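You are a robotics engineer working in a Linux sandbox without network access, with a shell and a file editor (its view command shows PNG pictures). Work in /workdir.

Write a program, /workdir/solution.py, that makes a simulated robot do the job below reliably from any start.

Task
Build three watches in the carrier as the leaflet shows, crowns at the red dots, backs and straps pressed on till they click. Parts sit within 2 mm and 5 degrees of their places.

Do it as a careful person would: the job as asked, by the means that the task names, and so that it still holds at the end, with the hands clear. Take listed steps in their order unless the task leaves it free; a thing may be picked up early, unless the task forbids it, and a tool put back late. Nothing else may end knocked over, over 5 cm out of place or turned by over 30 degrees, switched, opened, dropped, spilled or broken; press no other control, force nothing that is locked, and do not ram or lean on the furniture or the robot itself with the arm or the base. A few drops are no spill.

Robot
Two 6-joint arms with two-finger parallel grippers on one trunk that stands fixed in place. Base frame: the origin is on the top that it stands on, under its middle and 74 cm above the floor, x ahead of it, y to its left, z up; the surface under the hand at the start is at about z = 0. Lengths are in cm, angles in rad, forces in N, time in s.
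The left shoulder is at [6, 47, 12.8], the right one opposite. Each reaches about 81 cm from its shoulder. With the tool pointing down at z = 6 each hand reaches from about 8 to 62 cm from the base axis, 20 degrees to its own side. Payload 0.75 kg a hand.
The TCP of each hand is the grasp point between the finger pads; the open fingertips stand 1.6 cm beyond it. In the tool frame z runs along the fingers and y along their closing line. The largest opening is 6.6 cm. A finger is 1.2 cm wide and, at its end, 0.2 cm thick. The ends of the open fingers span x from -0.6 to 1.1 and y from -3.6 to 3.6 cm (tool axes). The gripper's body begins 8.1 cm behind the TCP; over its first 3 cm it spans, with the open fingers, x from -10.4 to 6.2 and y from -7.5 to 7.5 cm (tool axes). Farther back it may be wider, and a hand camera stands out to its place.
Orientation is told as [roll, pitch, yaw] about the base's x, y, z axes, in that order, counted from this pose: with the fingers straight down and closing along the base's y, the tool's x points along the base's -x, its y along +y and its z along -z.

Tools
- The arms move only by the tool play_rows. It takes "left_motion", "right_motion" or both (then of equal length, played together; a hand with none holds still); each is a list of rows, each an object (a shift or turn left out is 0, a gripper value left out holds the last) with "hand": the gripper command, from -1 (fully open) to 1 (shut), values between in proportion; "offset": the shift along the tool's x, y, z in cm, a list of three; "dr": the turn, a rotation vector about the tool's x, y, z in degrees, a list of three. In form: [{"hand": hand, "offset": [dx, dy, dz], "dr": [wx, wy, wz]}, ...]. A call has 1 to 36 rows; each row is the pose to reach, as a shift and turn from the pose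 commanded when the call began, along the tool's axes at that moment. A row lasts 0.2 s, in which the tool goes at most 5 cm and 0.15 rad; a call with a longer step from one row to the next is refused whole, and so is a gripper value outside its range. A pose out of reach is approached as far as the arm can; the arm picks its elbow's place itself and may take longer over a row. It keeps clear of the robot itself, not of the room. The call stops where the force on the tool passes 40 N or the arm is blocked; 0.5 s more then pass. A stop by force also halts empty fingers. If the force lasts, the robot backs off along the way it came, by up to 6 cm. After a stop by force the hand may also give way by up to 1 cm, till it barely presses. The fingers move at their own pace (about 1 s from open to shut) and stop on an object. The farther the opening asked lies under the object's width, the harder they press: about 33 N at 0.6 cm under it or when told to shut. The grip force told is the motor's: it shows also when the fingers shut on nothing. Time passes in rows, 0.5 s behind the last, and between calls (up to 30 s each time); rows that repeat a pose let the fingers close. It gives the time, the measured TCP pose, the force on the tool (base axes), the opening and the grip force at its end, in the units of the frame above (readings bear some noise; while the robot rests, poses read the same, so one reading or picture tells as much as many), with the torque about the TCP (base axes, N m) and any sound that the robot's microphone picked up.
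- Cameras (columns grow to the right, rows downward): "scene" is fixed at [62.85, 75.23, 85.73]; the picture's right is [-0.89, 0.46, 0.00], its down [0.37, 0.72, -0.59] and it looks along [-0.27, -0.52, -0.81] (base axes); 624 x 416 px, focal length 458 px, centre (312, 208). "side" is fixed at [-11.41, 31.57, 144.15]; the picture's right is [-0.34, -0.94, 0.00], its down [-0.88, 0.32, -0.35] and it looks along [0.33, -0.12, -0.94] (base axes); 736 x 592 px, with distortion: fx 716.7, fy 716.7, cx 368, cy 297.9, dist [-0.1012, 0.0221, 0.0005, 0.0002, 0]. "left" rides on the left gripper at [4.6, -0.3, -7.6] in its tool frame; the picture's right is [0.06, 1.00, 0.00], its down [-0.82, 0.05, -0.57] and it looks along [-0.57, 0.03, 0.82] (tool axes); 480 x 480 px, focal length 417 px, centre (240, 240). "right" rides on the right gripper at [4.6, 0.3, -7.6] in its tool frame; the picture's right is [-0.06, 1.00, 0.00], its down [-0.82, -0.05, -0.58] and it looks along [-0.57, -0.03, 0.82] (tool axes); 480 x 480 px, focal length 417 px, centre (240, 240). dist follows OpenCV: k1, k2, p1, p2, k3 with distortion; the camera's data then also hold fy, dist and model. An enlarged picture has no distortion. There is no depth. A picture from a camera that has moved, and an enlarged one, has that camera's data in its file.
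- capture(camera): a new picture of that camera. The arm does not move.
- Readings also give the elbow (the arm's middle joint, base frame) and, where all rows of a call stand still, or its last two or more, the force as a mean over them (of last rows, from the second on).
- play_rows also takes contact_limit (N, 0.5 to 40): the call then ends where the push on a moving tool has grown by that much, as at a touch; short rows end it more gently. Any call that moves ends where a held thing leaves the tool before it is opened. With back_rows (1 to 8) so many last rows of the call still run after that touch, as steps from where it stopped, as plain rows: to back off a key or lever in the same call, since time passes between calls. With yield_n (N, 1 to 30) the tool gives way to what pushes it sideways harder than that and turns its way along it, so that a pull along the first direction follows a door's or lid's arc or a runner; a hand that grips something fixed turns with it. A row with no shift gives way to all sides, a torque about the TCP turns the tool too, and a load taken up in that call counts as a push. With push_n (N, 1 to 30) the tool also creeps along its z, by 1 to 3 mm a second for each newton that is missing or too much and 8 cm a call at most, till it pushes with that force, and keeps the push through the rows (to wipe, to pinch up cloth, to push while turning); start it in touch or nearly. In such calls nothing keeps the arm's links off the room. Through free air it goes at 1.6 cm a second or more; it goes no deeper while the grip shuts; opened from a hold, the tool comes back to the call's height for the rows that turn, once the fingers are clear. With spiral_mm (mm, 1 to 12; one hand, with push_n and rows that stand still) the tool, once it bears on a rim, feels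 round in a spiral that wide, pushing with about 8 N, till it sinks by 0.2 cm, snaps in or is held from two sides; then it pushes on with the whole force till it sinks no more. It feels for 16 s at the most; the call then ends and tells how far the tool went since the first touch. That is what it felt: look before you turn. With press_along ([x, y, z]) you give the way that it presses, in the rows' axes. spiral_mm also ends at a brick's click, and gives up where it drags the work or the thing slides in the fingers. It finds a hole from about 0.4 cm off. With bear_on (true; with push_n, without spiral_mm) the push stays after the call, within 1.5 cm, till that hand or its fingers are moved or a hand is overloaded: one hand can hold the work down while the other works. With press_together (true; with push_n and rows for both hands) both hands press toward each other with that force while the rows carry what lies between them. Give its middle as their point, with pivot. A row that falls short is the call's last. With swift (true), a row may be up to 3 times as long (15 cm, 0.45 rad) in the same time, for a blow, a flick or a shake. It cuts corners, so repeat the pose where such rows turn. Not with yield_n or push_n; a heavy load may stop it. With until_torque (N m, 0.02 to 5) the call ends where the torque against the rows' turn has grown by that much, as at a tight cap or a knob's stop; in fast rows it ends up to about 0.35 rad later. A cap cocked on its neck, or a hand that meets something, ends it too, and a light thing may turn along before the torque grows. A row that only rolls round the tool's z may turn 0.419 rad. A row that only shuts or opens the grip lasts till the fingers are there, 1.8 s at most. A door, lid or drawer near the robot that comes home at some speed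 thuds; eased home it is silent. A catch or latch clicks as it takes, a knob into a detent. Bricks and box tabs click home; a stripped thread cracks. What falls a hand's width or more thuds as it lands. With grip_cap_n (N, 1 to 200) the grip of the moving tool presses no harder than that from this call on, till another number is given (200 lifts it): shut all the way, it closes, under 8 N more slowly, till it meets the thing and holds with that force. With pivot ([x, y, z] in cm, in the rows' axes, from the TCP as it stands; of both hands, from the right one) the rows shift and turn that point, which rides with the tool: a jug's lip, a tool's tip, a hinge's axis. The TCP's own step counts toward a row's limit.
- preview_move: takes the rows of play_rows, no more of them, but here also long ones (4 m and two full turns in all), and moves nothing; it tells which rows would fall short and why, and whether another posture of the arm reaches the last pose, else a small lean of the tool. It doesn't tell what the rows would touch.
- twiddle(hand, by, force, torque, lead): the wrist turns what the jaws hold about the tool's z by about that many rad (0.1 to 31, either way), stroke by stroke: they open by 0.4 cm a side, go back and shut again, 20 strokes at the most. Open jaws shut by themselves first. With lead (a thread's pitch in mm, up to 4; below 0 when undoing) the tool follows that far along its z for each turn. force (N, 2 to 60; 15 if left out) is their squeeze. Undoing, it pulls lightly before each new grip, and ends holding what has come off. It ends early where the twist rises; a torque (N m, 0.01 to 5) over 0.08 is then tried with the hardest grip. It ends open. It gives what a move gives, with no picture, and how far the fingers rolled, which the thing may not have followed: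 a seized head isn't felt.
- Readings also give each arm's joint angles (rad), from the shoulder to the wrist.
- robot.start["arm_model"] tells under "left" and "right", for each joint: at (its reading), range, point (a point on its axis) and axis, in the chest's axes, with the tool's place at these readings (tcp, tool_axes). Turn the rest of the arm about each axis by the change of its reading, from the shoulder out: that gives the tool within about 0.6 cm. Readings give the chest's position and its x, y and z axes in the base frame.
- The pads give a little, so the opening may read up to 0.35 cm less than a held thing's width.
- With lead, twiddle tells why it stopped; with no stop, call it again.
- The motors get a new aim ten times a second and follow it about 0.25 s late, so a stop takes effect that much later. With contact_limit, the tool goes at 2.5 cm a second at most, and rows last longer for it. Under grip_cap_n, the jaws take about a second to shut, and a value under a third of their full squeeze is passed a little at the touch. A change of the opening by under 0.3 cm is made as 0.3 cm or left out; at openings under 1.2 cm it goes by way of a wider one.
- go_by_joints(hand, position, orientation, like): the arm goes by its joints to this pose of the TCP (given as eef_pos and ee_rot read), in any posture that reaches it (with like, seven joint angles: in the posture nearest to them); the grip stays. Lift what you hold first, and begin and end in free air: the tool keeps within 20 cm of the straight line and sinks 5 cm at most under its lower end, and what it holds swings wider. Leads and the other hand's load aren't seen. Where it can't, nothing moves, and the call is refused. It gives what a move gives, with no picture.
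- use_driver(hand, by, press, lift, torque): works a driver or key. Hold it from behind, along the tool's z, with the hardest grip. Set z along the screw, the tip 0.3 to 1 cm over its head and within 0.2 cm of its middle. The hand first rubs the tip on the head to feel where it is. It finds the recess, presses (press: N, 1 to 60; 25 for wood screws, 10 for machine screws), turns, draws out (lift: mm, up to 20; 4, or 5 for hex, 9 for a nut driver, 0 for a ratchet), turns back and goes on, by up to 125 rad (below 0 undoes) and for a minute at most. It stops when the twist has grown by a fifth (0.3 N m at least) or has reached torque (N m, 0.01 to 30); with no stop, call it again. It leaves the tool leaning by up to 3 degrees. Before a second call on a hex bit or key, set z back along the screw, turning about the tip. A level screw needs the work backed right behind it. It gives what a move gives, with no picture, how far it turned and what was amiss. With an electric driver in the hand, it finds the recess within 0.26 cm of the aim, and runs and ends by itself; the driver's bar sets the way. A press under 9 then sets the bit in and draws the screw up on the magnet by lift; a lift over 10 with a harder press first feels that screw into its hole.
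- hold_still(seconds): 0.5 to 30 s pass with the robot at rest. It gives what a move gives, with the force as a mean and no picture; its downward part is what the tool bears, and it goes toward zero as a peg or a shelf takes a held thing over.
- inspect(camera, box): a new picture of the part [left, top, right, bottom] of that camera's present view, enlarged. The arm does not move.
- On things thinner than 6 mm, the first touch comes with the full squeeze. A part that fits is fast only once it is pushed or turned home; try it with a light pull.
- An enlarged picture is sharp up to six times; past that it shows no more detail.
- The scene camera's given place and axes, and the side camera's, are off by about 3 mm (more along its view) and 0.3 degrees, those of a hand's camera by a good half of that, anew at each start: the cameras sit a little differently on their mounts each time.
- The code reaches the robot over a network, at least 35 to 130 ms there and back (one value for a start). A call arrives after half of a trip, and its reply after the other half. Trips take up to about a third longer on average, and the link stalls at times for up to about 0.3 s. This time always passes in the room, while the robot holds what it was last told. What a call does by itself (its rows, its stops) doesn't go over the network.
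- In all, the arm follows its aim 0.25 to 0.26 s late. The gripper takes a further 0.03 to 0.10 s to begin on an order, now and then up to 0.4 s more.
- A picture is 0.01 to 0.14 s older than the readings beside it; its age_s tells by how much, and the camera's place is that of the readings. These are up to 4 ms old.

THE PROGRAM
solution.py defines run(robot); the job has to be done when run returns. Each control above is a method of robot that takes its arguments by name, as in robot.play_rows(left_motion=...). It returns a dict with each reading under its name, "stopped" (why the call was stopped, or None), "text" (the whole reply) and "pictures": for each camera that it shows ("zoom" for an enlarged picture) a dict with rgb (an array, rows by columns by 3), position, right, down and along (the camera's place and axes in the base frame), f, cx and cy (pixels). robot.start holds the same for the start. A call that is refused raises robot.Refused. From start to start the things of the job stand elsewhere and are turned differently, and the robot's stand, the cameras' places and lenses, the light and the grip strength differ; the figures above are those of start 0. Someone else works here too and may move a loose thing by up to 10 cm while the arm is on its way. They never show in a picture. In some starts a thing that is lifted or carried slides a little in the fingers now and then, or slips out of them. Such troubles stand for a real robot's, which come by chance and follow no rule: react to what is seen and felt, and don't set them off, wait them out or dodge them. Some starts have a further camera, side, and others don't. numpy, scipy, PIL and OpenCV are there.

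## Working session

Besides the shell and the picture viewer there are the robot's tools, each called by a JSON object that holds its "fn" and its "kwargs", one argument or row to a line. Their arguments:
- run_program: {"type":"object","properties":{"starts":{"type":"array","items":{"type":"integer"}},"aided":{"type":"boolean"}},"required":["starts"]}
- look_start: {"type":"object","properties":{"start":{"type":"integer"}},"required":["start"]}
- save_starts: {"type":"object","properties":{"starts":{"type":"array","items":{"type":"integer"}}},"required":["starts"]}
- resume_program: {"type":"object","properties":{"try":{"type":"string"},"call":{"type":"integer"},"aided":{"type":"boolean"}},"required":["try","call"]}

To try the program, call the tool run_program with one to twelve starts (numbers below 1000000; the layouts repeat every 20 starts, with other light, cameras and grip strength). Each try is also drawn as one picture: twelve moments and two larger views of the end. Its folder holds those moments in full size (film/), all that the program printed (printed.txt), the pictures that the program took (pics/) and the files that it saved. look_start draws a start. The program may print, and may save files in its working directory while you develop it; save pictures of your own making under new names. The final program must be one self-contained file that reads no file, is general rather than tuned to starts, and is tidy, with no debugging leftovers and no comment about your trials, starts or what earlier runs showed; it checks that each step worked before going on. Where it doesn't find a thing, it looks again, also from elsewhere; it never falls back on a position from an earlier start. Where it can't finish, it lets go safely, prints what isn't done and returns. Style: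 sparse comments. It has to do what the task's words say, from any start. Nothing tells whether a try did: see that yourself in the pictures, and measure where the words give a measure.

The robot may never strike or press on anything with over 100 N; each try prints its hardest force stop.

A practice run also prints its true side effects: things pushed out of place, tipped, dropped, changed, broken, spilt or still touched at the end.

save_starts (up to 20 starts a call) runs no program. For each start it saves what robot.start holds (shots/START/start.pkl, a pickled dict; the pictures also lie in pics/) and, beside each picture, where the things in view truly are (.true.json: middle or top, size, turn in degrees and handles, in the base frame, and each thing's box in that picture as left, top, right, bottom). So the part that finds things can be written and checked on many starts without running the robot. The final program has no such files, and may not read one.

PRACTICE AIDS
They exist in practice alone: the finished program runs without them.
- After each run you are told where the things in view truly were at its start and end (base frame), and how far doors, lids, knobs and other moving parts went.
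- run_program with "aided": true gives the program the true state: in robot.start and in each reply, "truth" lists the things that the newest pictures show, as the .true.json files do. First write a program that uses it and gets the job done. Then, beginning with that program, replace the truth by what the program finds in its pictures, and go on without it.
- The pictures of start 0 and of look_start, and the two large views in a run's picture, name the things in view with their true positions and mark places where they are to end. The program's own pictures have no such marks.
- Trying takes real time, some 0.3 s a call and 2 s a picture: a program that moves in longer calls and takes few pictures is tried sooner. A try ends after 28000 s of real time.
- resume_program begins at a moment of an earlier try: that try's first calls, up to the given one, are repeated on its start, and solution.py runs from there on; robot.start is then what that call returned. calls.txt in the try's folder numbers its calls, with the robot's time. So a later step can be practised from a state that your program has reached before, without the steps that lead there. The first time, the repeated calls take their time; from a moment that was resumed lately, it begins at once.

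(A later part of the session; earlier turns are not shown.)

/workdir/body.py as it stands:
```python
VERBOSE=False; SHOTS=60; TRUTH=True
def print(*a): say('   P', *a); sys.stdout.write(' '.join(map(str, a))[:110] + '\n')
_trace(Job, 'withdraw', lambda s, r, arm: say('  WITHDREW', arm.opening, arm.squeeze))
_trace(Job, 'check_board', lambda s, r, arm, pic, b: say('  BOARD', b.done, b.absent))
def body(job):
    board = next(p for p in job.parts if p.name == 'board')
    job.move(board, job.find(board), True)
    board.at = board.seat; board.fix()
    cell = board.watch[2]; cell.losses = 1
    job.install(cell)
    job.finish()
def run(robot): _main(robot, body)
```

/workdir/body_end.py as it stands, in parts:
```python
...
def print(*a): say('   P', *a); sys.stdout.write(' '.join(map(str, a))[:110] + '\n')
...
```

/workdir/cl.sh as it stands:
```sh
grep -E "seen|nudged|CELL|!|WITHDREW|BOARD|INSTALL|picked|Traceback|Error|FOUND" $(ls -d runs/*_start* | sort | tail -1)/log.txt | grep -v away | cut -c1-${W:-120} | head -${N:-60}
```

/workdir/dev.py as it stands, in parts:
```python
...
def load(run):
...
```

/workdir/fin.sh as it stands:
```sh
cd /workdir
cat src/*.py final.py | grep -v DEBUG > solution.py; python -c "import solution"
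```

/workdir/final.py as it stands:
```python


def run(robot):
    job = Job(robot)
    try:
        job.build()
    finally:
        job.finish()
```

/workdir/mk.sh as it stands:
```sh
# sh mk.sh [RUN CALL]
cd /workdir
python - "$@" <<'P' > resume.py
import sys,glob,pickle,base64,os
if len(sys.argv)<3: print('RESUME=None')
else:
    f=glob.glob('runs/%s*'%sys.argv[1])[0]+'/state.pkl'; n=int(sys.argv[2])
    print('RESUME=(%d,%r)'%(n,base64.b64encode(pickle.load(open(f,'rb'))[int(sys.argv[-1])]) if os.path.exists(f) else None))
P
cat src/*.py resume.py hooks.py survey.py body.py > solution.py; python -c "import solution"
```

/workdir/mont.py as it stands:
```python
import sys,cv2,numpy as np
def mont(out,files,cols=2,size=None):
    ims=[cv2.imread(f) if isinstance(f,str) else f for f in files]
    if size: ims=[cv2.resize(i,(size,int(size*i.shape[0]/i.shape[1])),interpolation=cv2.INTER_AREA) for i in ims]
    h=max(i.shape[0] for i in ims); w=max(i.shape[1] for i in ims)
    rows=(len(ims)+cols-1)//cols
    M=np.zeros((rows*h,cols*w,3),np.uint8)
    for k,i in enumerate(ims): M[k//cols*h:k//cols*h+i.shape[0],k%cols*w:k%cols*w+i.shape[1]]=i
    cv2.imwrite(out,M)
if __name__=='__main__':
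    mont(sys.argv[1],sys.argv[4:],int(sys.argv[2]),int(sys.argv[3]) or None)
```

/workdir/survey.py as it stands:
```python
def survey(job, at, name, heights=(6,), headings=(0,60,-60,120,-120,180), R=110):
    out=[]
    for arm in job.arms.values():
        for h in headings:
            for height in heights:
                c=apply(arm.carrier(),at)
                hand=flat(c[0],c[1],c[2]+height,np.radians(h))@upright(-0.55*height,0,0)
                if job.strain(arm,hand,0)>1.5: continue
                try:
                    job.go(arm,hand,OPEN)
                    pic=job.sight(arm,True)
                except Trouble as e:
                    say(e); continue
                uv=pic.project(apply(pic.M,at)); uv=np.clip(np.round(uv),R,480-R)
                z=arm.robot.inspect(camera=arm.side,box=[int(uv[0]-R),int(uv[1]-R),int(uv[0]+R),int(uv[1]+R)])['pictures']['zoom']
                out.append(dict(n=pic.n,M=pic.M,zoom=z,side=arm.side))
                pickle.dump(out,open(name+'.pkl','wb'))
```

{"fn": "resume_program", "kwargs": {
  "try": "061_start145",
  "call": 107,
  "aided": true
}}

```text
start 145: the program ran to its end; ended at 451 s after 210 calls; force stops 0; side effects: none; picture: runs/069_start145/film.png
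truly, at the start (base frame, cm): black watch case middle [30.9, 50.4, 0.5], turned 108.0 degrees; framed main board middle [41.9, 35.3, 1.5], turned -82.0 degrees; silver watch cell middle [34.4, 34.3, 1.5], turned -82.0 degrees; white watch case middle [26.1, 21.3, 0.5], turned 179.0 degrees; framed main board middle [42.9, 27.9, 1.5], turned -82.0 degrees; silver watch cell middle [35.4, 26.9, 1.5], turned -82.0 degrees; pink watch case middle [21.4, 33.3, 0.5], turned -114.0 degrees; framed main board middle [44.0, 20.5, 1.5], turned -82.0 degrees; silver watch cell middle [36.4, 19.4, 1.5], turned -82.0 degrees; black back cover middle [23.1, -43.4, 1.6], turned -78.0 degrees; black buckle strap middle [35.0, -40.3, 1.4], turned -78.0 degrees; black holed strap middle [37.2, -44.6, 1.3], turned -78.0 degrees; white back cover middle [20.0, -28.7, 1.6], turned -78.0 degrees; white buckle strap middle [31.2, -22.3, 1.4], turned -78.0 degrees; white holed strap middle [33.4, -26.5, 1.3], turned -78.0 degrees; pink back cover middle [21.6, -36.1, 1.6], turned -78.0 degrees
truly, at the end (base frame, cm): black watch case middle [30.0, 7.8, 1.9], turned -90.0 degrees; framed main board middle [41.9, 35.3, 1.5], turned -82.0 degrees; silver watch cell middle [34.4, 34.3, 1.5], turned -82.0 degrees; white watch case middle [30.0, -0.2, 1.9], turned -90.0 degrees; framed main board middle [42.9, 27.9, 1.5], turned -82.0 degrees; silver watch cell middle [35.4, 26.9, 1.5], turned -82.0 degrees; pink watch case middle [30.0, -8.2, 1.9], turned -90.0 degrees; framed main board middle [30.0, -8.0, 1.9], turned -90.0 degrees; silver watch cell middle [29.7, -7.9, 2.0], turned -90.0 degrees; black back cover middle [23.1, -43.4, 1.6], turned -78.0 degrees; black buckle strap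 middle [35.0, -40.3, 1.4], turned -78.0 degrees; black holed strap middle [37.2, -44.6, 1.3], turned -78.0 degrees; white back cover middle [20.0, -28.7, 1.6], turned -78.0 degrees; white buckle strap middle [31.2, -22.3, 1.4], turned -78.0 degrees; white holed strap middle [33.4, -26.5, 1.3], turned -78.0 degrees; pink back cover middle [21.6, -36.1, 1.6], turned -78.0 degrees
the fingers missed the cell of the pink watch
the cell of the pink watch has slipped from the fingers
not done: board of the black watch, board of the white watch, cell of the black watch, cell of the white watch
real 346.21406292915344
```

```bash
cd /workdir && cp final_v2.py solution.py; N=100 W=130 sh cl.sh
```

```text
[ 193 c114] FOUND board of the pink watch [ 44.13  20.53   1.33 -84.64] p2
[ 211 c128]  picked board of the pink watch left heading 90 lean 0 opening 2.55 5.4 [-0.01 -0.   -0.  ] [ 0.  -0.8  0. ]
[ 231 c140] FOUND cell of the pink watch [ 36.75  19.52   1.11 -84.48] p12
[ 244 c152]  picked cell of the pink watch left heading 90 lean 0 opening 2.05 8.3 [ 0.12  0.   -0.11] [-0.   0.2 -0. ]
[ 297 c206]   ! pick the fingers missed the cell of the pink watch
[ 335 c224] FOUND cell of the pink watch [ 20.71  -5.1    1.34 -90.93] p54
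[ 365 c249]  picked cell of the pink watch right heading 180 lean 0 opening 1.37 0.0 [ 0.08 -0.   -0.08] [-0.  -0.6  0. ]
[ 367 c251]   ! put the cell of the pink watch has slipped from the fingers
[ 387 c263] FOUND cell of the pink watch [ 21.09  -4.98   1.64 -90.86] p73
[ 407 c279]  picked cell of the pink watch right heading 90 lean 0 opening 2.05 6.6 [-0.04 -0.   -0.13] [-0.  -0.3  0. ]
[ 424 c297]   BOARD True False
[ 424 c298]  seen p92 cell [-0.01 -0.05  0.17] [0.7 0.3 0.4] False
[ 424 c299]   CELL [[29.7, -8.0, 2.2]]
[ 446 c313]   BOARD True False
[ 446 c314]  seen p97 cell [-0.1  -0.   -0.06] [-0.7 -0.1  0.2] True
[ 446 c315]   CELL [[29.7, -7.9, 2.0]]
[ 446 c316]  nudged cell of the pink watch proud 0.00
[ 446 c316] INSTALL cell of the pink watch True real 344 MB 146
```

```bash
cd /workdir && grep -vE "fingers |press|strays|pair" runs/069*/log.txt | head -50 | cut -c1-150; grep -n "TRUTH" runs/069*/log.txt | cut -c1-260
```

```text
[ 193 c114] FOUND board of the pink watch [ 44.13  20.53   1.33 -84.64] p2
[ 204 c120]   servo True p4 [0.03 0.03 0.07] [0.2 0.3 0.1] r 46
[ 207 c124]   servo True p6 [-0.02 -0.05 -0.18] [0.4 0.9 0.3] r 46
[ 208 c126]   servo True p7 [-0.   -0.05  0.08] [ 0.6  0.9 -0.2] r 46
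[ 211 c128]  picked board of the pink watch left heading 90 lean 0 opening 2.55 5.4 [-0.01 -0.   -0.  ] [ 0.  -0.8  0. ]
[ 218 c132]   servo True p9 [-0.12 -0.07 -0.02] [-0.1  0.2 -0. ] r 53
[ 220 c134]   servo True p10 [ 0.05 -0.04 -0.01] [ 0.1  0.2 -0.1] r 53
[ 225 c138]  seen p11 board [-3.89 -9.55 -0.66] [0.5 0.2 0. ] away
[ 225 c138]  put [ 4.  -9.6]
[ 231 c140] FOUND cell of the pink watch [ 36.75  19.52   1.11 -84.48] p12
[ 238 c147]   servo True p16 [ 0.1  -0.04  0.14] [-0.1  0.3  0. ] r 41
[ 240 c150]   servo True p18 [ 0.13 -0.09 -0.11] [ 0.  -0.2 -0.4] r 41
[ 244 c152]  picked cell of the pink watch left heading 90 lean 0 opening 2.05 8.3 [ 0.12  0.   -0.11] [-0.   0.2 -0. ]
[ 252 c159]   servo True p22 [-0.04  0.03 -0.05] [0.1 0.3 0. ] r 53
[ 258 c168]   servo False p28 [ 0.02 -0.16  0.32] [-0.6  0.2 -0.2] r 53
[ 260 c171]   servo True p30 [ 0.06 -0.06 -0.13] [ 0.   0.1 -0.4] r 53
[ 266 c180]   servo False p36 [ 0.05 -0.21  0.33] [-0.8 -0.1 -0.2] r 53
[ 268 c183]   servo True p38 [-0.01 -0.12  0.  ] [-0.   0.  -0.1] r 53
[ 270 c186]   servo True p40 [ 0.12 -0.22  0.32] [-0.2  0.1 -0.3] r 53
[ 275 c191]  seen p42 cell [-3.46 -9.52 -0.63] [0.2 0.7 0.3] away
[ 275 c192]  put [  4. -10.]
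[ 291 c201]   servo True p47 [-0.05  0.1   0.05] [-0.2  0.3 -0.1] r 44
[ 293 c204]   servo True p49 [-0.05 -0.15 -0.04] [-0.3  0.1 -0.1] r 44
[ 299 c211]   TRUTH cell silver [34.4, 34.3, 1.5] y-82.0 t0; silver [35.4, 26.9, 1.5] y-82.0 t0; silver [20.0, -4.6, 1.5] y-91.0 t1 trail [[21.0, -5.0
[ 316 c218]   EXAMINED p52 cell under none
[ 335 c224]   EXAMINED p54 cell [ 20.71  -5.1    1.56 -90.93] t0
[ 335 c224] FOUND cell of the pink watch [ 20.71  -5.1    1.34 -90.93] p54
[ 350 c235]   servo True p60 [ 0.    0.03 -0.06] [0.9 0.4 0.1] r 44
[ 357 c247]   servo True p69 [-0.01  0.07  0.16] [-0.6  0.1  0.3] r 45
[ 365 c249]  picked cell of the pink watch right heading 180 lean 0 opening 1.37 0.0 [ 0.08 -0.   -0.08] [-0.  -0.6  0. ]
[ 367 c251]   ! put the cell of the pink watch has slipped from the fingers
[ 367 c251]    P the cell of the pink watch has slipped from the fingers
[ 370 c257]   TRUTH cell silver [34.4, 34.3, 1.5] y-82.0 t0; silver [35.4, 26.9, 1.5] y-82.0 t0; silver [20.2, -4.5, 1.5] y-91.0 t1 trail [[21.0, -5.0
[ 387 c263]   EXAMINED p73 cell [ 21.09  -4.98   1.85 -90.86] t0
[ 387 c263] FOUND cell of the pink watch [ 21.09  -4.98   1.64 -90.86] p73
[ 401 c273]   servo True p79 [0.05 0.07 0.03] [ 0.1  0.  -0.1] r 45
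[ 403 c277]   servo True p82 [-0.04  0.03 -0.01] [0.3 0.3 0.1] r 44
[ 407 c279]  picked cell of the pink watch right heading 90 lean 0 opening 2.05 6.6 [-0.04 -0.   -0.13] [-0.  -0.3  0. ]
[ 415 c287]   servo True p86 [ 0.04 -0.04  0.01] [-0.2 -0.4 -0.2] r 45
[ 419 c293]   servo True p90 [-0.03 -0.02  0.02] [-0.7 -0.3 -0.2] r 45
[ 424 c297]   BOARD True False
[ 424 c298]  seen p92 cell [-0.01 -0.05  0.17] [0.7 0.3 0.4] False
[ 424 c299]   CELL [[29.7, -8.0, 2.2]]
[ 424 c299]  put seat
[ 432 c305]   servo True p94 [0.06 0.01 0.07] [-0.2 -0.5  0.1] r 45
[ 446 c313]   BOARD True False
[ 446 c314]  seen p97 cell [-0.1  -0.   -0.06] [-0.7 -0.1  0.2] True
[ 446 c315]   CELL [[29.7, -7.9, 2.0]]
[ 446 c316]  nudged cell of the pink watch proud 0.00
[ 446 c316] INSTALL cell of the pink watch True real 344 MB 146
36:[ 299 c211]   TRUTH cell silver [34.4, 34.3, 1.5] y-82.0 t0; silver [35.4, 26.9, 1.5] y-82.0 t0; silver [20.0, -4.6, 1.5] y-91.0 t1 trail [[21.0, -5.0]]
61:[ 370 c257]   TRUTH cell silver [34.4, 34.3, 1.5] y-82.0 t0; silver [35.4, 26.9, 1.5] y-82.0 t0; silver [20.2, -4.5, 1.5] y-91.0 t1 trail [[21.0, -5.0], [21.0, -5.0], [21.0, -5.0]]
```

```bash
cd /workdir && sed -i "s/board = next(p for p in job.parts if p.name == 'board')/board = [p for p in job.parts if p.name == 'board'][1]/" body.py; sh mk.sh 061_start145 107
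```

```text
(no output)
```

{"fn": "resume_program", "kwargs": {
  "try": "061_start145",
  "call": 107,
  "aided": true
}}

```text
start 145: the program ran to its end; ended at 454 s after 217 calls; force stops 0; side effects: none; picture: runs/070_start145/film.png
truly, at the start (base frame, cm): black watch case middle [30.9, 50.4, 0.5], turned 108.0 degrees; framed main board middle [41.9, 35.3, 1.5], turned -82.0 degrees; silver watch cell middle [34.4, 34.3, 1.5], turned -82.0 degrees; white watch case middle [26.1, 21.3, 0.5], turned 179.0 degrees; framed main board middle [42.9, 27.9, 1.5], turned -82.0 degrees; silver watch cell middle [35.4, 26.9, 1.5], turned -82.0 degrees; pink watch case middle [21.4, 33.3, 0.5], turned -114.0 degrees; framed main board middle [44.0, 20.5, 1.5], turned -82.0 degrees; silver watch cell middle [36.4, 19.4, 1.5], turned -82.0 degrees; black back cover middle [23.1, -43.4, 1.6], turned -78.0 degrees; black buckle strap middle [35.0, -40.3, 1.4], turned -78.0 degrees; black holed strap middle [37.2, -44.6, 1.3], turned -78.0 degrees; white back cover middle [20.0, -28.7, 1.6], turned -78.0 degrees; white buckle strap middle [31.2, -22.3, 1.4], turned -78.0 degrees; white holed strap middle [33.4, -26.5, 1.3], turned -78.0 degrees; pink back cover middle [21.6, -36.1, 1.6], turned -78.0 degrees
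truly, at the end (base frame, cm): black watch case middle [30.0, 7.9, 1.9], turned -90.0 degrees; framed main board middle [41.9, 35.3, 1.5], turned -82.0 degrees; silver watch cell middle [34.4, 34.3, 1.5], turned -82.0 degrees; white watch case middle [30.0, -0.2, 1.9], turned -90.0 degrees; framed main board middle [42.9, 27.9, 1.5], turned -82.0 degrees; silver watch cell middle [35.4, 26.9, 1.5], turned -82.0 degrees; pink watch case middle [30.0, -8.1, 1.9], turned -90.0 degrees; framed main board middle [29.9, 8.1, 1.9], turned -90.0 degrees; silver watch cell middle [29.6, 8.0, 2.0], turned -90.0 degrees; black back cover middle [23.1, -43.4, 1.6], turned -78.0 degrees; black buckle strap middle [35.0, -40.3, 1.4], turned -78.0 degrees; black holed strap middle [37.2, -44.6, 1.3], turned -78.0 degrees; white back cover middle [20.0, -28.7, 1.6], turned -78.0 degrees; white buckle strap middle [31.2, -22.3, 1.4], turned -78.0 degrees; white holed strap middle [33.4, -26.5, 1.3], turned -78.0 degrees; pink back cover middle [21.6, -36.1, 1.6], turned -78.0 degrees
not done: board of the pink watch, board of the white watch, cell of the pink watch, cell of the white watch, 
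real 248.54057931900024
```

```bash
cd /workdir && cp final_v2.py solution.py; grep -vE "fingers |press|strays|pair|servo" runs/070*/log.txt | head -50 | cut -c1-130
```

```text
[ 190 c114] FOUND board of the black watch [ 44.14  20.53   1.36 -84.59] p2
[ 208 c126]  picked board of the black watch left heading 90 lean 0 opening 2.55 5.5 [ 0.11 -0.   -0.03] [ 0. -0.  0.]
[ 220 c136]  seen p10 board [ 3.94 -9.62 -0.65] [ 0.5 -0.1 -0. ] away
[ 220 c136]  put [-4.  -9.6]
[ 225 c138] FOUND cell of the black watch [ 36.72  19.53   1.3  -84.22] p11
[ 237 c150]  picked cell of the black watch left heading 90 lean 0 opening 2.05 7.8 [ 0.06  0.   -0.12] [0.  0.1 0. ]
[ 251 c164]   BOARD False True
[ 251 c165]  seen p25 cell [-0.03  0.04 -0.2 ] [-1.4 -0.7  0. ] True
[ 251 c166]   CELL [[29.7, 8.0, 1.9]]
[ 251 c167]  put seat
[ 266 c173]   EXAMINED p29 board none
[ 282 c179]   EXAMINED p32 board [ 20.65   4.3    1.09 -92.38] t3
[ 282 c179] FOUND board of the black watch [-4.05 -9.55 -0.37  0.26] p32
[ 307 c201]  picked cell of the black watch left heading 90 lean 0 opening 2.05 6.6 [ 0.01 -0.   -0.16] [ 0.  -0.3  0. ]
[ 322 c218]  seen p54 cell [ 8.07 -0.05 -0.26] [-2.9  0.5 -0.5] away
[ 322 c219]  put [  4. -10.]
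[ 344 c238]  picked board of the black watch left heading 90 lean 0 opening 2.55 7.7 [-0.06 -0.    0.09] [-0.  -0.5 -0. ]
[ 367 c258]  seen p69 board [ 0.03 -0.03  0.01] [ 0.4 -0.7  0.3] True
[ 367 c258]  put seat
[ 389 c266]   EXAMINED p72 cell [ 20.24  -3.91   1.   -92.4 ] t0
[ 389 c266] FOUND cell of the black watch [ 3.99 -9.95 -0.33 -0.1 ] p72
[ 410 c285]  picked cell of the black watch left heading 90 lean 0 opening 2.05 8.3 [-0.03 -0.   -0.2 ] [ 0.  -0.8  0. ]
[ 427 c303]   BOARD True False
[ 427 c304]  seen p92 cell [-0.07  0.04  0.02] [-0.9 -0.3  0.4] True
[ 427 c305]   CELL [[29.7, 8.0, 2.2]]
[ 427 c306]  put seat
[ 449 c320]   BOARD True False
[ 449 c321]  seen p98 cell [-0.01  0.02 -0.15] [-0.3 -0.2 -0.5] True
[ 449 c322]   CELL [[29.6, 8.0, 2.0]]
[ 449 c323]  nudged cell of the black watch proud -0.01
[ 449 c323] INSTALL cell of the black watch True real 246 MB 148
[ 454 c324]    P not done: board of the pink watch, board of the white watch, cell of the pink watch, cell of the white watch, bac
[ 454 c324]    P real 248.54057931900024
```

```bash
cd /workdir && sh fin.sh && python lint.py; cp solution.py final_v3.py; rm -rf src_v13; cp -r src src_v13; diff final_v2.py final_v3.py | grep -c '^[<>]'; grep -nE "open\(|pickle|truth|DEBUG|start [0-9]" solution.py; wc -l solution.py
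```

```text
undefined set()
unused {'_'} {'__init__', 'run'} set()
attrs {('split', 492), ('startswith', 506), ('startswith', 887), ('startswith', 870), ('endswith', 491)}
long []
49
2267 solution.py
```

{"fn": "run_program", "kwargs": {
  "starts": [163,164,165,166,167,168,170,171,172,173]
}}

```text
start 163: the program ran to its end; ended at 1467 s after 1000 calls; force stops 0; side effects: none; picture: runs/071_start163/film.png
truly, at the start (base frame, cm): black watch case middle [40.0, 39.2, 0.5], turned 13.0 degrees; framed main board middle [48.2, 24.4, 1.5], turned -84.0 degrees; silver watch cell middle [40.6, 23.7, 1.5], turned -84.0 degrees; white watch case middle [15.8, -4.9, 0.5], turned 157.0 degrees; framed main board middle [48.9, 16.9, 1.5], turned -84.0 degrees; silver watch cell middle [41.3, 16.2, 1.5], turned -84.0 degrees; pink watch case middle [15.6, 24.0, 0.5], turned -62.0 degrees; framed main board middle [49.6, 9.5, 1.5], turned -84.0 degrees; silver watch cell middle [42.0, 8.7, 1.5], turned -84.0 degrees; black back cover middle [23.5, -46.9, 1.6], turned -112.0 degrees; black buckle strap middle [35.1, -50.9, 1.4], turned -112.0 degrees; black holed strap middle [34.6, -55.7, 1.3], turned -112.0 degrees; white back cover middle [29.0, -33.0, 1.6], turned -112.0 degrees; white buckle strap middle [41.8, -33.8, 1.4], turned -112.0 degrees; white holed strap middle [41.4, -38.5, 1.3], turned -112.0 degrees; pink back cover middle [26.2, -40.0, 1.6], turned -112.0 degrees
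truly, at the end (base frame, cm): black watch case middle [35.0, -2.2, 1.9], turned -90.0 degrees; framed main board middle [35.0, -18.0, 1.9], turned -91.0 degrees; white watch case middle [35.0, -10.2, 1.9], turned -90.0 degrees; framed main board middle [35.0, -10.1, 1.9], turned -90.0 degrees; silver watch cell middle [34.7, -2.1, 2.0], turned -90.0 degrees; pink watch case middle [35.0, -18.1, 1.9], turned -91.0 degrees; framed main board middle [35.0, -2.1, 1.9], turned -90.0 degrees; silver watch cell middle [34.7, -10.1, 2.0], turned -92.0 degrees; black back cover middle [35.0, -2.0, 2.6], turned -90.0 degrees; black buckle strap middle [28.0, -2.0, 2.2], turned -90.0 degrees; black holed strap middle [43.2, -2.0, 2.1], turned -90.0 degrees; white back cover middle [35.0, -10.0, 2.6], turned -90.0 degrees; white buckle strap middle [28.0, -10.1, 2.2], turned -90.0 degrees; white holed strap middle [43.2, -10.1, 2.1], turned -90.0 degrees; pink back cover middle [35.0, -18.0, 2.6], turned -90.0 degrees; pink buckle strap middle [28.1, -17.9, 2.2], turned -91.0 degrees
the cell of the pink watch is not where it was put
the three watches are built

start 164: the program ran to its end; ended at 1352 s after 900 calls; force stops 0; side effects: none; picture: runs/071_start164/film.png
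truly, at the start (base frame, cm): black watch case middle [26.4, 26.9, 0.5], turned -66.0 degrees; framed main board middle [46.1, 36.2, 1.5], turned -81.0 degrees; silver watch cell middle [38.6, 35.0, 1.5], turned -81.0 degrees; white watch case middle [27.5, 18.2, 0.5], turned 87.0 degrees; framed main board middle [47.2, 28.8, 1.5], turned -81.0 degrees; silver watch cell middle [39.7, 27.6, 1.5], turned -81.0 degrees; pink watch case middle [21.3, 35.8, 0.5], turned 59.0 degrees; framed main board middle [48.4, 21.4, 1.5], turned -81.0 degrees; silver watch cell middle [40.8, 20.2, 1.5], turned -81.0 degrees; black back cover middle [28.9, -37.4, 1.6], turned -99.0 degrees; black buckle strap middle [41.0, -38.7, 1.4], turned -99.0 degrees; black holed strap middle [41.7, -43.5, 1.3], turned -99.0 degrees; white back cover middle [31.2, -22.6, 1.6], turned -99.0 degrees; white buckle strap middle [43.9, -20.6, 1.4], turned -99.0 degrees; white holed strap middle [44.5, -25.3, 1.3], turned -99.0 degrees; pink back cover middle [30.0, -30.0, 1.6], turned -99.0 degrees
truly, at the end (base frame, cm): black watch case middle [34.9, 7.9, 1.9], turned -90.0 degrees; framed main board middle [35.0, 8.1, 1.9], turned -91.0 degrees; silver watch cell middle [34.6, -8.0, 2.0], turned -91.0 degrees; white watch case middle [35.0, -0.1, 1.9], turned -90.0 degrees; framed main board middle [35.0, -8.0, 1.9], turned -90.0 degrees; silver watch cell middle [34.7, 0.0, 2.0], turned -91.0 degrees; pink watch case middle [35.0, -8.2, 1.9], turned -90.0 degrees; framed main board middle [35.0, 0.0, 1.9], turned -90.0 degrees; silver watch cell middle [34.6, 8.0, 2.0], turned -92.0 degrees; black back cover middle [34.9, 8.1, 2.6], turned -90.0 degrees; black buckle strap middle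 [28.0, 8.0, 2.2], turned -90.0 degrees; black holed strap middle [43.2, 8.1, 2.1], turned -90.0 degrees; white back cover middle [35.0, 0.0, 2.6], turned -90.0 degrees; white buckle strap middle [28.0, -0.1, 2.2], turned -89.0 degrees; white holed strap middle [43.3, 0.0, 2.1], turned -90.0 degrees; pink back cover middle [35.0, -8.0, 2.6], turned -90.0 degrees
the three watches are built

start 165: the program ran to its end; ended at 1256 s after 825 calls; force stops 0; side effects: none; picture: runs/071_start165/film.png
truly, at the start (base frame, cm): black watch case middle [30.9, 50.4, 0.5], turned 108.0 degrees; framed main board middle [41.9, 35.4, 1.5], turned -82.0 degrees; silver watch cell middle [34.4, 34.3, 1.5], turned -82.0 degrees; white watch case middle [26.1, 21.3, 0.5], turned 179.0 degrees; framed main board middle [42.9, 27.9, 1.5], turned -82.0 degrees; silver watch cell middle [35.4, 26.9, 1.5], turned -82.0 degrees; pink watch case middle [21.3, 33.3, 0.5], turned -114.0 degrees; framed main board middle [44.0, 20.5, 1.5], turned -82.0 degrees; silver watch cell middle [36.4, 19.5, 1.5], turned -82.0 degrees; black back cover middle [23.1, -43.4, 1.6], turned -78.0 degrees; black buckle strap middle [35.0, -40.3, 1.4], turned -78.0 degrees; black holed strap middle [37.2, -44.5, 1.3], turned -78.0 degrees; white back cover middle [20.0, -28.7, 1.6], turned -78.0 degrees; white buckle strap middle [31.2, -22.3, 1.4], turned -78.0 degrees; white holed strap middle [33.4, -26.5, 1.3], turned -78.0 degrees; pink back cover middle [21.6, -36.1, 1.6], turned -78.0 degrees
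truly, at the end (base frame, cm): black watch case middle [29.9, 7.8, 1.9], turned -90.0 degrees; framed main board middle [30.0, -8.0, 1.9], turned -90.0 degrees; silver watch cell middle [29.7, -8.0, 2.0], turned -90.0 degrees; white watch case middle [30.0, -0.2, 1.9], turned -90.0 degrees; framed main board middle [29.9, 8.0, 1.9], turned -90.0 degrees; silver watch cell middle [29.6, 8.0, 2.0], turned -91.0 degrees; pink watch case middle [30.0, -8.1, 1.9], turned -90.0 degrees; framed main board middle [30.0, 0.0, 1.9], turned -90.0 degrees; silver watch cell middle [29.6, 0.0, 2.0], turned -90.0 degrees; black back cover middle [29.9, 8.0, 2.6], turned -90.0 degrees; black buckle strap middle [23.0, 8.0, 2.2], turned -90.0 degrees; black holed strap middle [38.2, 7.9, 2.1], turned -90.0 degrees; white back cover middle [30.0, 0.0, 2.6], turned -91.0 degrees; white holed strap middle [38.3, -0.1, 2.1], turned -90.0 degrees; pink back cover middle [30.0, -8.0, 2.6], turned -90.0 degrees; pink buckle strap middle [23.0, -7.9, 2.2], turned -91.0 degrees
the three watches are built

start 166: the program ran to its end; ended at 1605 s after 1107 calls; force stops 1, the hardest at 40 N; side effects: none; picture: runs/071_start166/film.png
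truly, at the start (base frame, cm): black watch case middle [21.8, 32.2, 0.5], turned 137.0 degrees; framed main board middle [48.6, 34.4, 1.5], turned -85.0 degrees; silver watch cell middle [41.0, 33.7, 1.5], turned -85.0 degrees; white watch case middle [26.5, 21.2, 0.5], turned 130.0 degrees; framed main board middle [49.2, 26.9, 1.5], turned -85.0 degrees; silver watch cell middle [41.6, 26.3, 1.5], turned -85.0 degrees; pink watch case middle [27.6, 40.2, 0.5], turned -86.0 degrees; framed main board middle [49.9, 19.4, 1.5], turned -85.0 degrees; silver watch cell middle [42.3, 18.8, 1.5], turned -85.0 degrees; black back cover middle [27.2, -41.3, 1.6], turned -74.0 degrees; black buckle strap middle [38.7, -37.3, 1.4], turned -74.0 degrees; black holed strap middle [41.3, -41.4, 1.3], turned -74.0 degrees; white back cover middle [23.0, -26.8, 1.6], turned -74.0 degrees; white buckle strap middle [33.7, -19.6, 1.4], turned -74.0 degrees; white holed strap middle [36.3, -23.7, 1.3], turned -74.0 degrees; pink back cover middle [25.1, -34.1, 1.6], turned -74.0 degrees
truly, at the end (base frame, cm): black watch case middle [35.0, 7.9, 1.9], turned -90.0 degrees; framed main board middle [34.9, -8.0, 1.9], turned -90.0 degrees; silver watch cell middle [34.7, 0.0, 2.0], turned -90.0 degrees; white watch case middle [35.0, -0.2, 1.9], turned -90.0 degrees; framed main board middle [35.0, -0.1, 1.9], turned -90.0 degrees; silver watch cell middle [34.6, 8.0, 2.0], turned -90.0 degrees; pink watch case middle [35.0, -8.2, 1.9], turned -90.0 degrees; framed main board middle [35.0, 8.0, 1.9], turned -90.0 degrees; black back cover middle [35.0, 8.1, 2.6], turned -90.0 degrees; black buckle strap middle [28.1, 7.9, 2.2], turned -88.0 degrees; black holed strap middle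 [43.3, 8.0, 2.1], turned -90.0 degrees; white back cover middle [35.0, 0.0, 2.6], turned -90.0 degrees; white buckle strap middle [28.1, 0.0, 2.2], turned -90.0 degrees; white holed strap middle [43.3, 0.0, 2.1], turned -90.0 degrees; pink back cover middle [35.0, -8.0, 2.6], turned -90.0 degrees; pink buckle strap middle [28.0, -8.0, 2.2], turned -90.0 degrees
the buckle strap of the pink watch did not go down into its place
the three watches are built

start 167: the program ran to its end; ended at 1453 s after 1063 calls; force stops 0; side effects: none; picture: runs/071_start167/film.png
truly, at the start (base frame, cm): black watch case middle [9.7, 30.1, 0.5], turned -82.0 degrees; framed main board middle [39.6, 51.5, 1.5], turned -90.0 degrees; silver watch cell middle [32.0, 51.6, 1.5], turned -90.0 degrees; white watch case middle [19.9, 38.5, 0.5], turned -42.0 degrees; framed main board middle [39.5, 44.0, 1.5], turned -90.0 degrees; silver watch cell middle [31.9, 44.1, 1.5], turned -90.0 degrees; pink watch case middle [56.1, 32.2, 0.5], turned -54.0 degrees; framed main board middle [39.5, 36.5, 1.5], turned -90.0 degrees; silver watch cell middle [31.9, 36.6, 1.5], turned -90.0 degrees; black back cover middle [21.3, -27.1, 1.6], turned -95.0 degrees; black buckle strap middle [33.5, -27.6, 1.4], turned -95.0 degrees; black holed strap middle [34.4, -32.3, 1.3], turned -95.0 degrees; white back cover middle [22.6, -12.2, 1.6], turned -95.0 degrees; white buckle strap middle [35.2, -9.3, 1.4], turned -95.0 degrees; white holed strap middle [36.1, -14.0, 1.3], turned -95.0 degrees; pink back cover middle [22.0, -19.7, 1.6], turned -95.0 degrees
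truly, at the end (base frame, cm): black watch case middle [25.0, 17.9, 1.9], turned -90.0 degrees; framed main board middle [24.9, 18.1, 1.9], turned -91.0 degrees; silver watch cell middle [24.7, 1.9, 2.0], turned -91.0 degrees; white watch case middle [25.0, 9.9, 1.9], turned -90.0 degrees; framed main board middle [25.0, 10.0, 1.9], turned -90.0 degrees; silver watch cell middle [24.6, 18.0, 2.0], turned -91.0 degrees; pink watch case middle [25.0, 1.8, 1.9], turned -90.0 degrees; framed main board middle [25.0, 1.9, 1.9], turned -90.0 degrees; silver watch cell middle [24.6, 9.9, 2.0], turned -90.0 degrees; black back cover middle [25.0, 18.0, 2.6], turned -90.0 degrees; black buckle strap middle [18.1, 18.1, 2.2], turned -91.0 degrees; black holed strap middle [33.3, 18.1, 2.1], turned -90.0 degrees; white back cover middle [25.0, 10.0, 2.6], turned -91.0 degrees; white buckle strap middle [18.0, 10.0, 2.2], turned -90.0 degrees; white holed strap middle [33.3, 10.1, 2.1], turned -89.0 degrees; pink back cover middle [25.0, 2.0, 2.6], turned -91.0 degrees
the left arm was stopped: stopped in row 19 (left hand): the held thing left the tool; the commanded pose is now the measured one
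the cell of the pink watch did not go down into its place
the cell of the pink watch did not go down into its place
the three watches are built

start 168: the program ran to its end; ended at 1404 s after 936 calls; force stops 0; side effects: none; picture: runs/071_start168/film.png
truly, at the start (base frame, cm): black watch case middle [30.4, 37.9, 0.5], turned 144.0 degrees; framed main board middle [50.1, 28.8, 1.5], turned -89.0 degrees; silver watch cell middle [42.5, 28.7, 1.5], turned -89.0 degrees; white watch case middle [24.6, 19.2, 0.5], turned 163.0 degrees; framed main board middle [50.2, 21.3, 1.5], turned -89.0 degrees; silver watch cell middle [42.6, 21.2, 1.5], turned -89.0 degrees; pink watch case middle [48.8, 44.1, 0.5], turned 96.0 degrees; framed main board middle [50.3, 13.8, 1.5], turned -89.0 degrees; silver watch cell middle [42.7, 13.7, 1.5], turned -89.0 degrees; black back cover middle [32.6, -48.3, 1.6], turned -66.0 degrees; black buckle strap middle [43.5, -42.7, 1.4], turned -66.0 degrees; black holed strap middle [46.6, -46.3, 1.3], turned -66.0 degrees; white back cover middle [26.4, -34.6, 1.6], turned -66.0 degrees; white buckle strap middle [35.9, -25.9, 1.4], turned -66.0 degrees; white holed strap middle [39.0, -29.6, 1.3], turned -66.0 degrees; pink back cover middle [29.5, -41.4, 1.6], turned -66.0 degrees
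truly, at the end (base frame, cm): black watch case middle [35.0, 2.9, 1.9], turned -90.0 degrees; framed main board middle [35.0, -13.0, 1.9], turned -89.0 degrees; silver watch cell middle [34.7, 3.0, 2.0], turned -90.0 degrees; white watch case middle [35.0, -5.2, 1.9], turned -90.0 degrees; framed main board middle [35.0, 3.0, 1.9], turned -90.0 degrees; silver watch cell middle [34.6, -13.0, 2.1], turned -89.0 degrees; pink watch case middle [35.0, -13.2, 1.9], turned -90.0 degrees; framed main board middle [34.9, -5.0, 1.9], turned -90.0 degrees; silver watch cell middle [34.6, -5.0, 2.0], turned -91.0 degrees; black back cover middle [35.0, 3.0, 2.6], turned -90.0 degrees; black buckle strap middle [28.0, 3.0, 2.2], turned -90.0 degrees; black holed strap middle [43.2, 3.0, 2.1], turned -90.0 degrees; white back cover middle [35.0, -5.0, 2.6], turned -90.0 degrees; white buckle strap middle [28.0, -5.0, 2.2], turned -90.0 degrees; white holed strap middle [43.3, -5.1, 2.1], turned -90.0 degrees; pink back cover middle [35.0, -13.1, 2.6], turned -90.0 degrees
the cell of the white watch has slid in the fingers
the three watches are built

start 170: the program ran to its end; ended at 1360 s after 916 calls; force stops 0; side effects: none; picture: runs/071_start170/film.png
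truly, at the start (base frame, cm): black watch case middle [19.0, 26.4, 0.5], turned -119.0 degrees; framed main board middle [50.1, 35.3, 1.5], turned -89.0 degrees; silver watch cell middle [42.5, 35.2, 1.5], turned -89.0 degrees; white watch case middle [32.1, 22.0, 0.5], turned 77.0 degrees; framed main board middle [50.3, 27.8, 1.5], turned -89.0 degrees; silver watch cell middle [42.7, 27.7, 1.5], turned -89.0 degrees; pink watch case middle [30.8, 35.1, 0.5], turned -137.0 degrees; framed main board middle [50.4, 20.3, 1.5], turned -89.0 degrees; silver watch cell middle [42.8, 20.2, 1.5], turned -89.0 degrees; black back cover middle [26.2, -36.5, 1.6], turned -100.0 degrees; black buckle strap middle [38.4, -38.1, 1.4], turned -100.0 degrees; black holed strap middle [38.9, -42.8, 1.3], turned -100.0 degrees; white back cover middle [28.9, -21.7, 1.6], turned -100.0 degrees; white buckle strap middle [41.7, -20.0, 1.4], turned -100.0 degrees; white holed strap middle [42.2, -24.7, 1.3], turned -100.0 degrees; pink back cover middle [27.6, -29.1, 1.6], turned -100.0 degrees
truly, at the end (base frame, cm): black watch case middle [35.0, 7.9, 1.9], turned -90.0 degrees; framed main board middle [34.9, 0.0, 1.9], turned -90.0 degrees; white watch case middle [35.0, -0.2, 1.9], turned -90.0 degrees; framed main board middle [35.0, -8.0, 1.9], turned -91.0 degrees; silver watch cell middle [34.7, -8.0, 2.0], turned -91.0 degrees; pink watch case middle [35.0, -8.2, 1.9], turned -90.0 degrees; framed main board middle [35.0, 8.1, 1.9], turned -91.0 degrees; silver watch cell middle [34.5, -0.1, 2.0], turned -90.0 degrees; black back cover middle [35.0, 8.0, 2.6], turned -90.0 degrees; black buckle strap middle [28.0, 8.0, 2.2], turned -89.0 degrees; black holed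 strap middle [43.2, 8.0, 2.1], turned -91.0 degrees; white back cover middle [35.0, 0.0, 2.6], turned -90.0 degrees; white buckle strap middle [28.1, 0.0, 2.2], turned -90.0 degrees; white holed strap middle [43.3, 0.0, 2.1], turned -90.0 degrees; pink back cover middle [35.0, -8.0, 2.6], turned -90.0 degrees; pink buckle strap middle [28.1, -7.9, 2.2], turned -91.0 degrees
the three watches are built

start 171: the program ran to its end; ended at 1227 s after 844 calls; force stops 0; side effects: none; picture: runs/071_start171/film.png
truly, at the start (base frame, cm): black watch case middle [7.8, 21.6, 0.5], turned -19.0 degrees; framed main board middle [38.5, 36.3, 1.5], turned -92.0 degrees; silver watch cell middle [30.9, 36.6, 1.5], turned -92.0 degrees; white watch case middle [17.4, 19.7, 0.5], turned -46.0 degrees; framed main board middle [38.2, 28.8, 1.5], turned -92.0 degrees; silver watch cell middle [30.6, 29.1, 1.5], turned -92.0 degrees; pink watch case middle [35.4, 47.9, 0.5], turned 146.0 degrees; framed main board middle [37.9, 21.3, 1.5], turned -92.0 degrees; silver watch cell middle [30.4, 21.6, 1.5], turned -92.0 degrees; black back cover middle [21.6, -40.8, 1.6], turned -74.0 degrees; black buckle strap middle [33.2, -36.9, 1.4], turned -74.0 degrees; black holed strap middle [35.7, -40.9, 1.3], turned -74.0 degrees; white back cover middle [17.5, -26.3, 1.6], turned -74.0 degrees; white buckle strap middle [28.1, -19.2, 1.4], turned -74.0 degrees; white holed strap middle [30.7, -23.2, 1.3], turned -74.0 degrees; pink back cover middle [19.5, -33.6, 1.6], turned -74.0 degrees
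truly, at the end (base frame, cm): black watch case middle [25.0, 7.9, 1.9], turned -91.0 degrees; framed main board middle [25.0, -8.0, 1.9], turned -90.0 degrees; silver watch cell middle [24.6, -0.1, 2.0], turned -90.0 degrees; white watch case middle [25.0, -0.2, 1.9], turned -90.0 degrees; framed main board middle [24.9, 8.0, 1.9], turned -90.0 degrees; silver watch cell middle [24.6, 8.0, 2.1], turned -91.0 degrees; pink watch case middle [25.0, -8.2, 1.9], turned -90.0 degrees; framed main board middle [25.0, -0.1, 1.9], turned -90.0 degrees; silver watch cell middle [24.6, -8.0, 2.0], turned -91.0 degrees; black back cover middle [25.0, 8.0, 2.6], turned -91.0 degrees; black buckle strap middle [18.1, 8.1, 2.2], turned -90.0 degrees; black holed strap middle [33.3, 7.9, 2.1], turned -91.0 degrees; white back cover middle [25.0, 0.0, 2.6], turned -90.0 degrees; white buckle strap middle [18.0, 0.0, 2.2], turned -90.0 degrees; white holed strap middle [33.2, 0.0, 2.1], turned -89.0 degrees; pink back cover middle [25.0, -8.0, 2.6], turned -90.0 degrees
the right arm was stopped: stopped in row 4 (right hand): the held thing left the tool; the commanded pose is now the measured one
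the three watches are built

start 172: the program ran to its end; ended at 1447 s after 993 calls; force stops 0; side effects: none; picture: runs/071_start172/film.png
truly, at the start (base frame, cm): black watch case middle [34.6, 49.1, 0.5], turned 101.0 degrees; framed main board middle [44.7, 38.9, 1.5], turned -91.0 degrees; silver watch cell middle [37.1, 38.9, 1.5], turned -91.0 degrees; white watch case middle [17.0, 28.4, 0.5], turned -38.0 degrees; framed main board middle [44.6, 31.4, 1.5], turned -91.0 degrees; silver watch cell middle [37.0, 31.4, 1.5], turned -91.0 degrees; pink watch case middle [24.3, 37.0, 0.5], turned -90.0 degrees; framed main board middle [44.6, 23.9, 1.5], turned -91.0 degrees; silver watch cell middle [37.0, 23.9, 1.5], turned -91.0 degrees; black back cover middle [24.5, -35.9, 1.6], turned -91.0 degrees; black buckle strap middle [36.8, -35.6, 1.4], turned -91.0 degrees; black holed strap middle [38.0, -40.2, 1.3], turned -91.0 degrees; white back cover middle [24.9, -20.9, 1.6], turned -91.0 degrees; white buckle strap middle [37.2, -17.2, 1.4], turned -91.0 degrees; white holed strap middle [38.5, -21.8, 1.3], turned -91.0 degrees; pink back cover middle [24.7, -28.4, 1.6], turned -91.0 degrees
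truly, at the end (base frame, cm): black watch case middle [30.0, 12.9, 1.9], turned -90.0 degrees; framed main board middle [30.0, 5.0, 1.9], turned -90.0 degrees; silver watch cell middle [29.7, 5.1, 2.0], turned -90.0 degrees; white watch case middle [29.9, 4.9, 1.9], turned -90.0 degrees; framed main board middle [30.0, 13.0, 1.9], turned -90.0 degrees; silver watch cell middle [29.6, 13.0, 2.0], turned -89.0 degrees; pink watch case middle [30.0, -3.2, 1.9], turned -90.0 degrees; framed main board middle [30.0, -3.1, 1.9], turned -90.0 degrees; silver watch cell middle [29.6, -3.0, 2.0], turned -91.0 degrees; black back cover middle [30.0, 13.1, 2.6], turned -89.0 degrees; black buckle strap middle [23.0, 13.0, 2.2], turned -90.0 degrees; black holed strap middle [38.2, 13.1, 2.1], turned -90.0 degrees; white back cover middle [29.9, 5.1, 2.6], turned -90.0 degrees; white buckle strap middle [23.0, 4.9, 2.2], turned -88.0 degrees; white holed strap middle [38.2, 4.9, 2.1], turned -91.0 degrees; pink back cover middle [30.0, -3.0, 2.6], turned -90.0 degrees
the left arm was stopped: stopped in row 6 (left hand): the held thing left the tool; the commanded pose is now the measured one
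the carrier is not where it was
the three watches are built

start 173: the program ran to its end; ended at 1380 s after 934 calls; force stops 0; side effects: none; picture: runs/071_start173/film.png
truly, at the start (base frame, cm): black watch case middle [36.2, 40.3, 0.5], turned 70.0 degrees; framed main board middle [47.9, 24.3, 1.5], turned -97.0 degrees; silver watch cell middle [40.4, 25.2, 1.5], turned -97.0 degrees; white watch case middle [13.7, -2.9, 0.5], turned -13.0 degrees; framed main board middle [47.0, 16.9, 1.5], turned -97.0 degrees; silver watch cell middle [39.4, 17.8, 1.5], turned -97.0 degrees; pink watch case middle [21.6, 31.4, 0.5], turned 132.0 degrees; framed main board middle [46.1, 9.4, 1.5], turned -97.0 degrees; silver watch cell middle [38.5, 10.4, 1.5], turned -97.0 degrees; black back cover middle [25.5, -49.1, 1.6], turned -108.0 degrees; black buckle strap middle [37.3, -52.2, 1.4], turned -108.0 degrees; black holed strap middle [37.2, -57.0, 1.3], turned -108.0 degrees; white back cover middle [30.1, -34.8, 1.6], turned -108.0 degrees; white buckle strap middle [43.0, -34.7, 1.4], turned -108.0 degrees; white holed strap middle [42.8, -39.5, 1.3], turned -108.0 degrees; pink back cover middle [27.8, -41.9, 1.6], turned -108.0 degrees
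truly, at the end (base frame, cm): black watch case middle [35.0, -2.2, 1.9], turned -90.0 degrees; framed main board middle [35.0, -18.0, 1.9], turned -90.0 degrees; silver watch cell middle [34.7, -18.0, 2.0], turned -90.0 degrees; white watch case middle [35.0, -10.2, 1.9], turned -90.0 degrees; framed main board middle [35.0, -2.0, 1.9], turned -90.0 degrees; silver watch cell middle [34.6, -2.0, 2.0], turned -90.0 degrees; pink watch case middle [35.0, -18.1, 1.9], turned -90.0 degrees; framed main board middle [34.9, -10.0, 1.9], turned -90.0 degrees; silver watch cell middle [34.6, -10.0, 2.0], turned -90.0 degrees; black back cover middle [35.0, -2.0, 2.6], turned -89.0 degrees; black buckle strap middle [28.0, -2.0, 2.2], turned -91.0 degrees; black holed strap middle [43.3, -2.0, 2.1], turned -90.0 degrees; white back cover middle [35.0, -10.0, 2.6], turned -90.0 degrees; white buckle strap middle [28.0, -10.0, 2.2], turned -90.0 degrees; white holed strap middle [43.3, -10.0, 2.1], turned -90.0 degrees; pink back cover middle [35.0, -18.0, 2.6], turned -90.0 degrees
the right arm was stopped: stopped in row 3 (right hand): the held thing left the tool; the commanded pose is now the measured one
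the three watches are built
```

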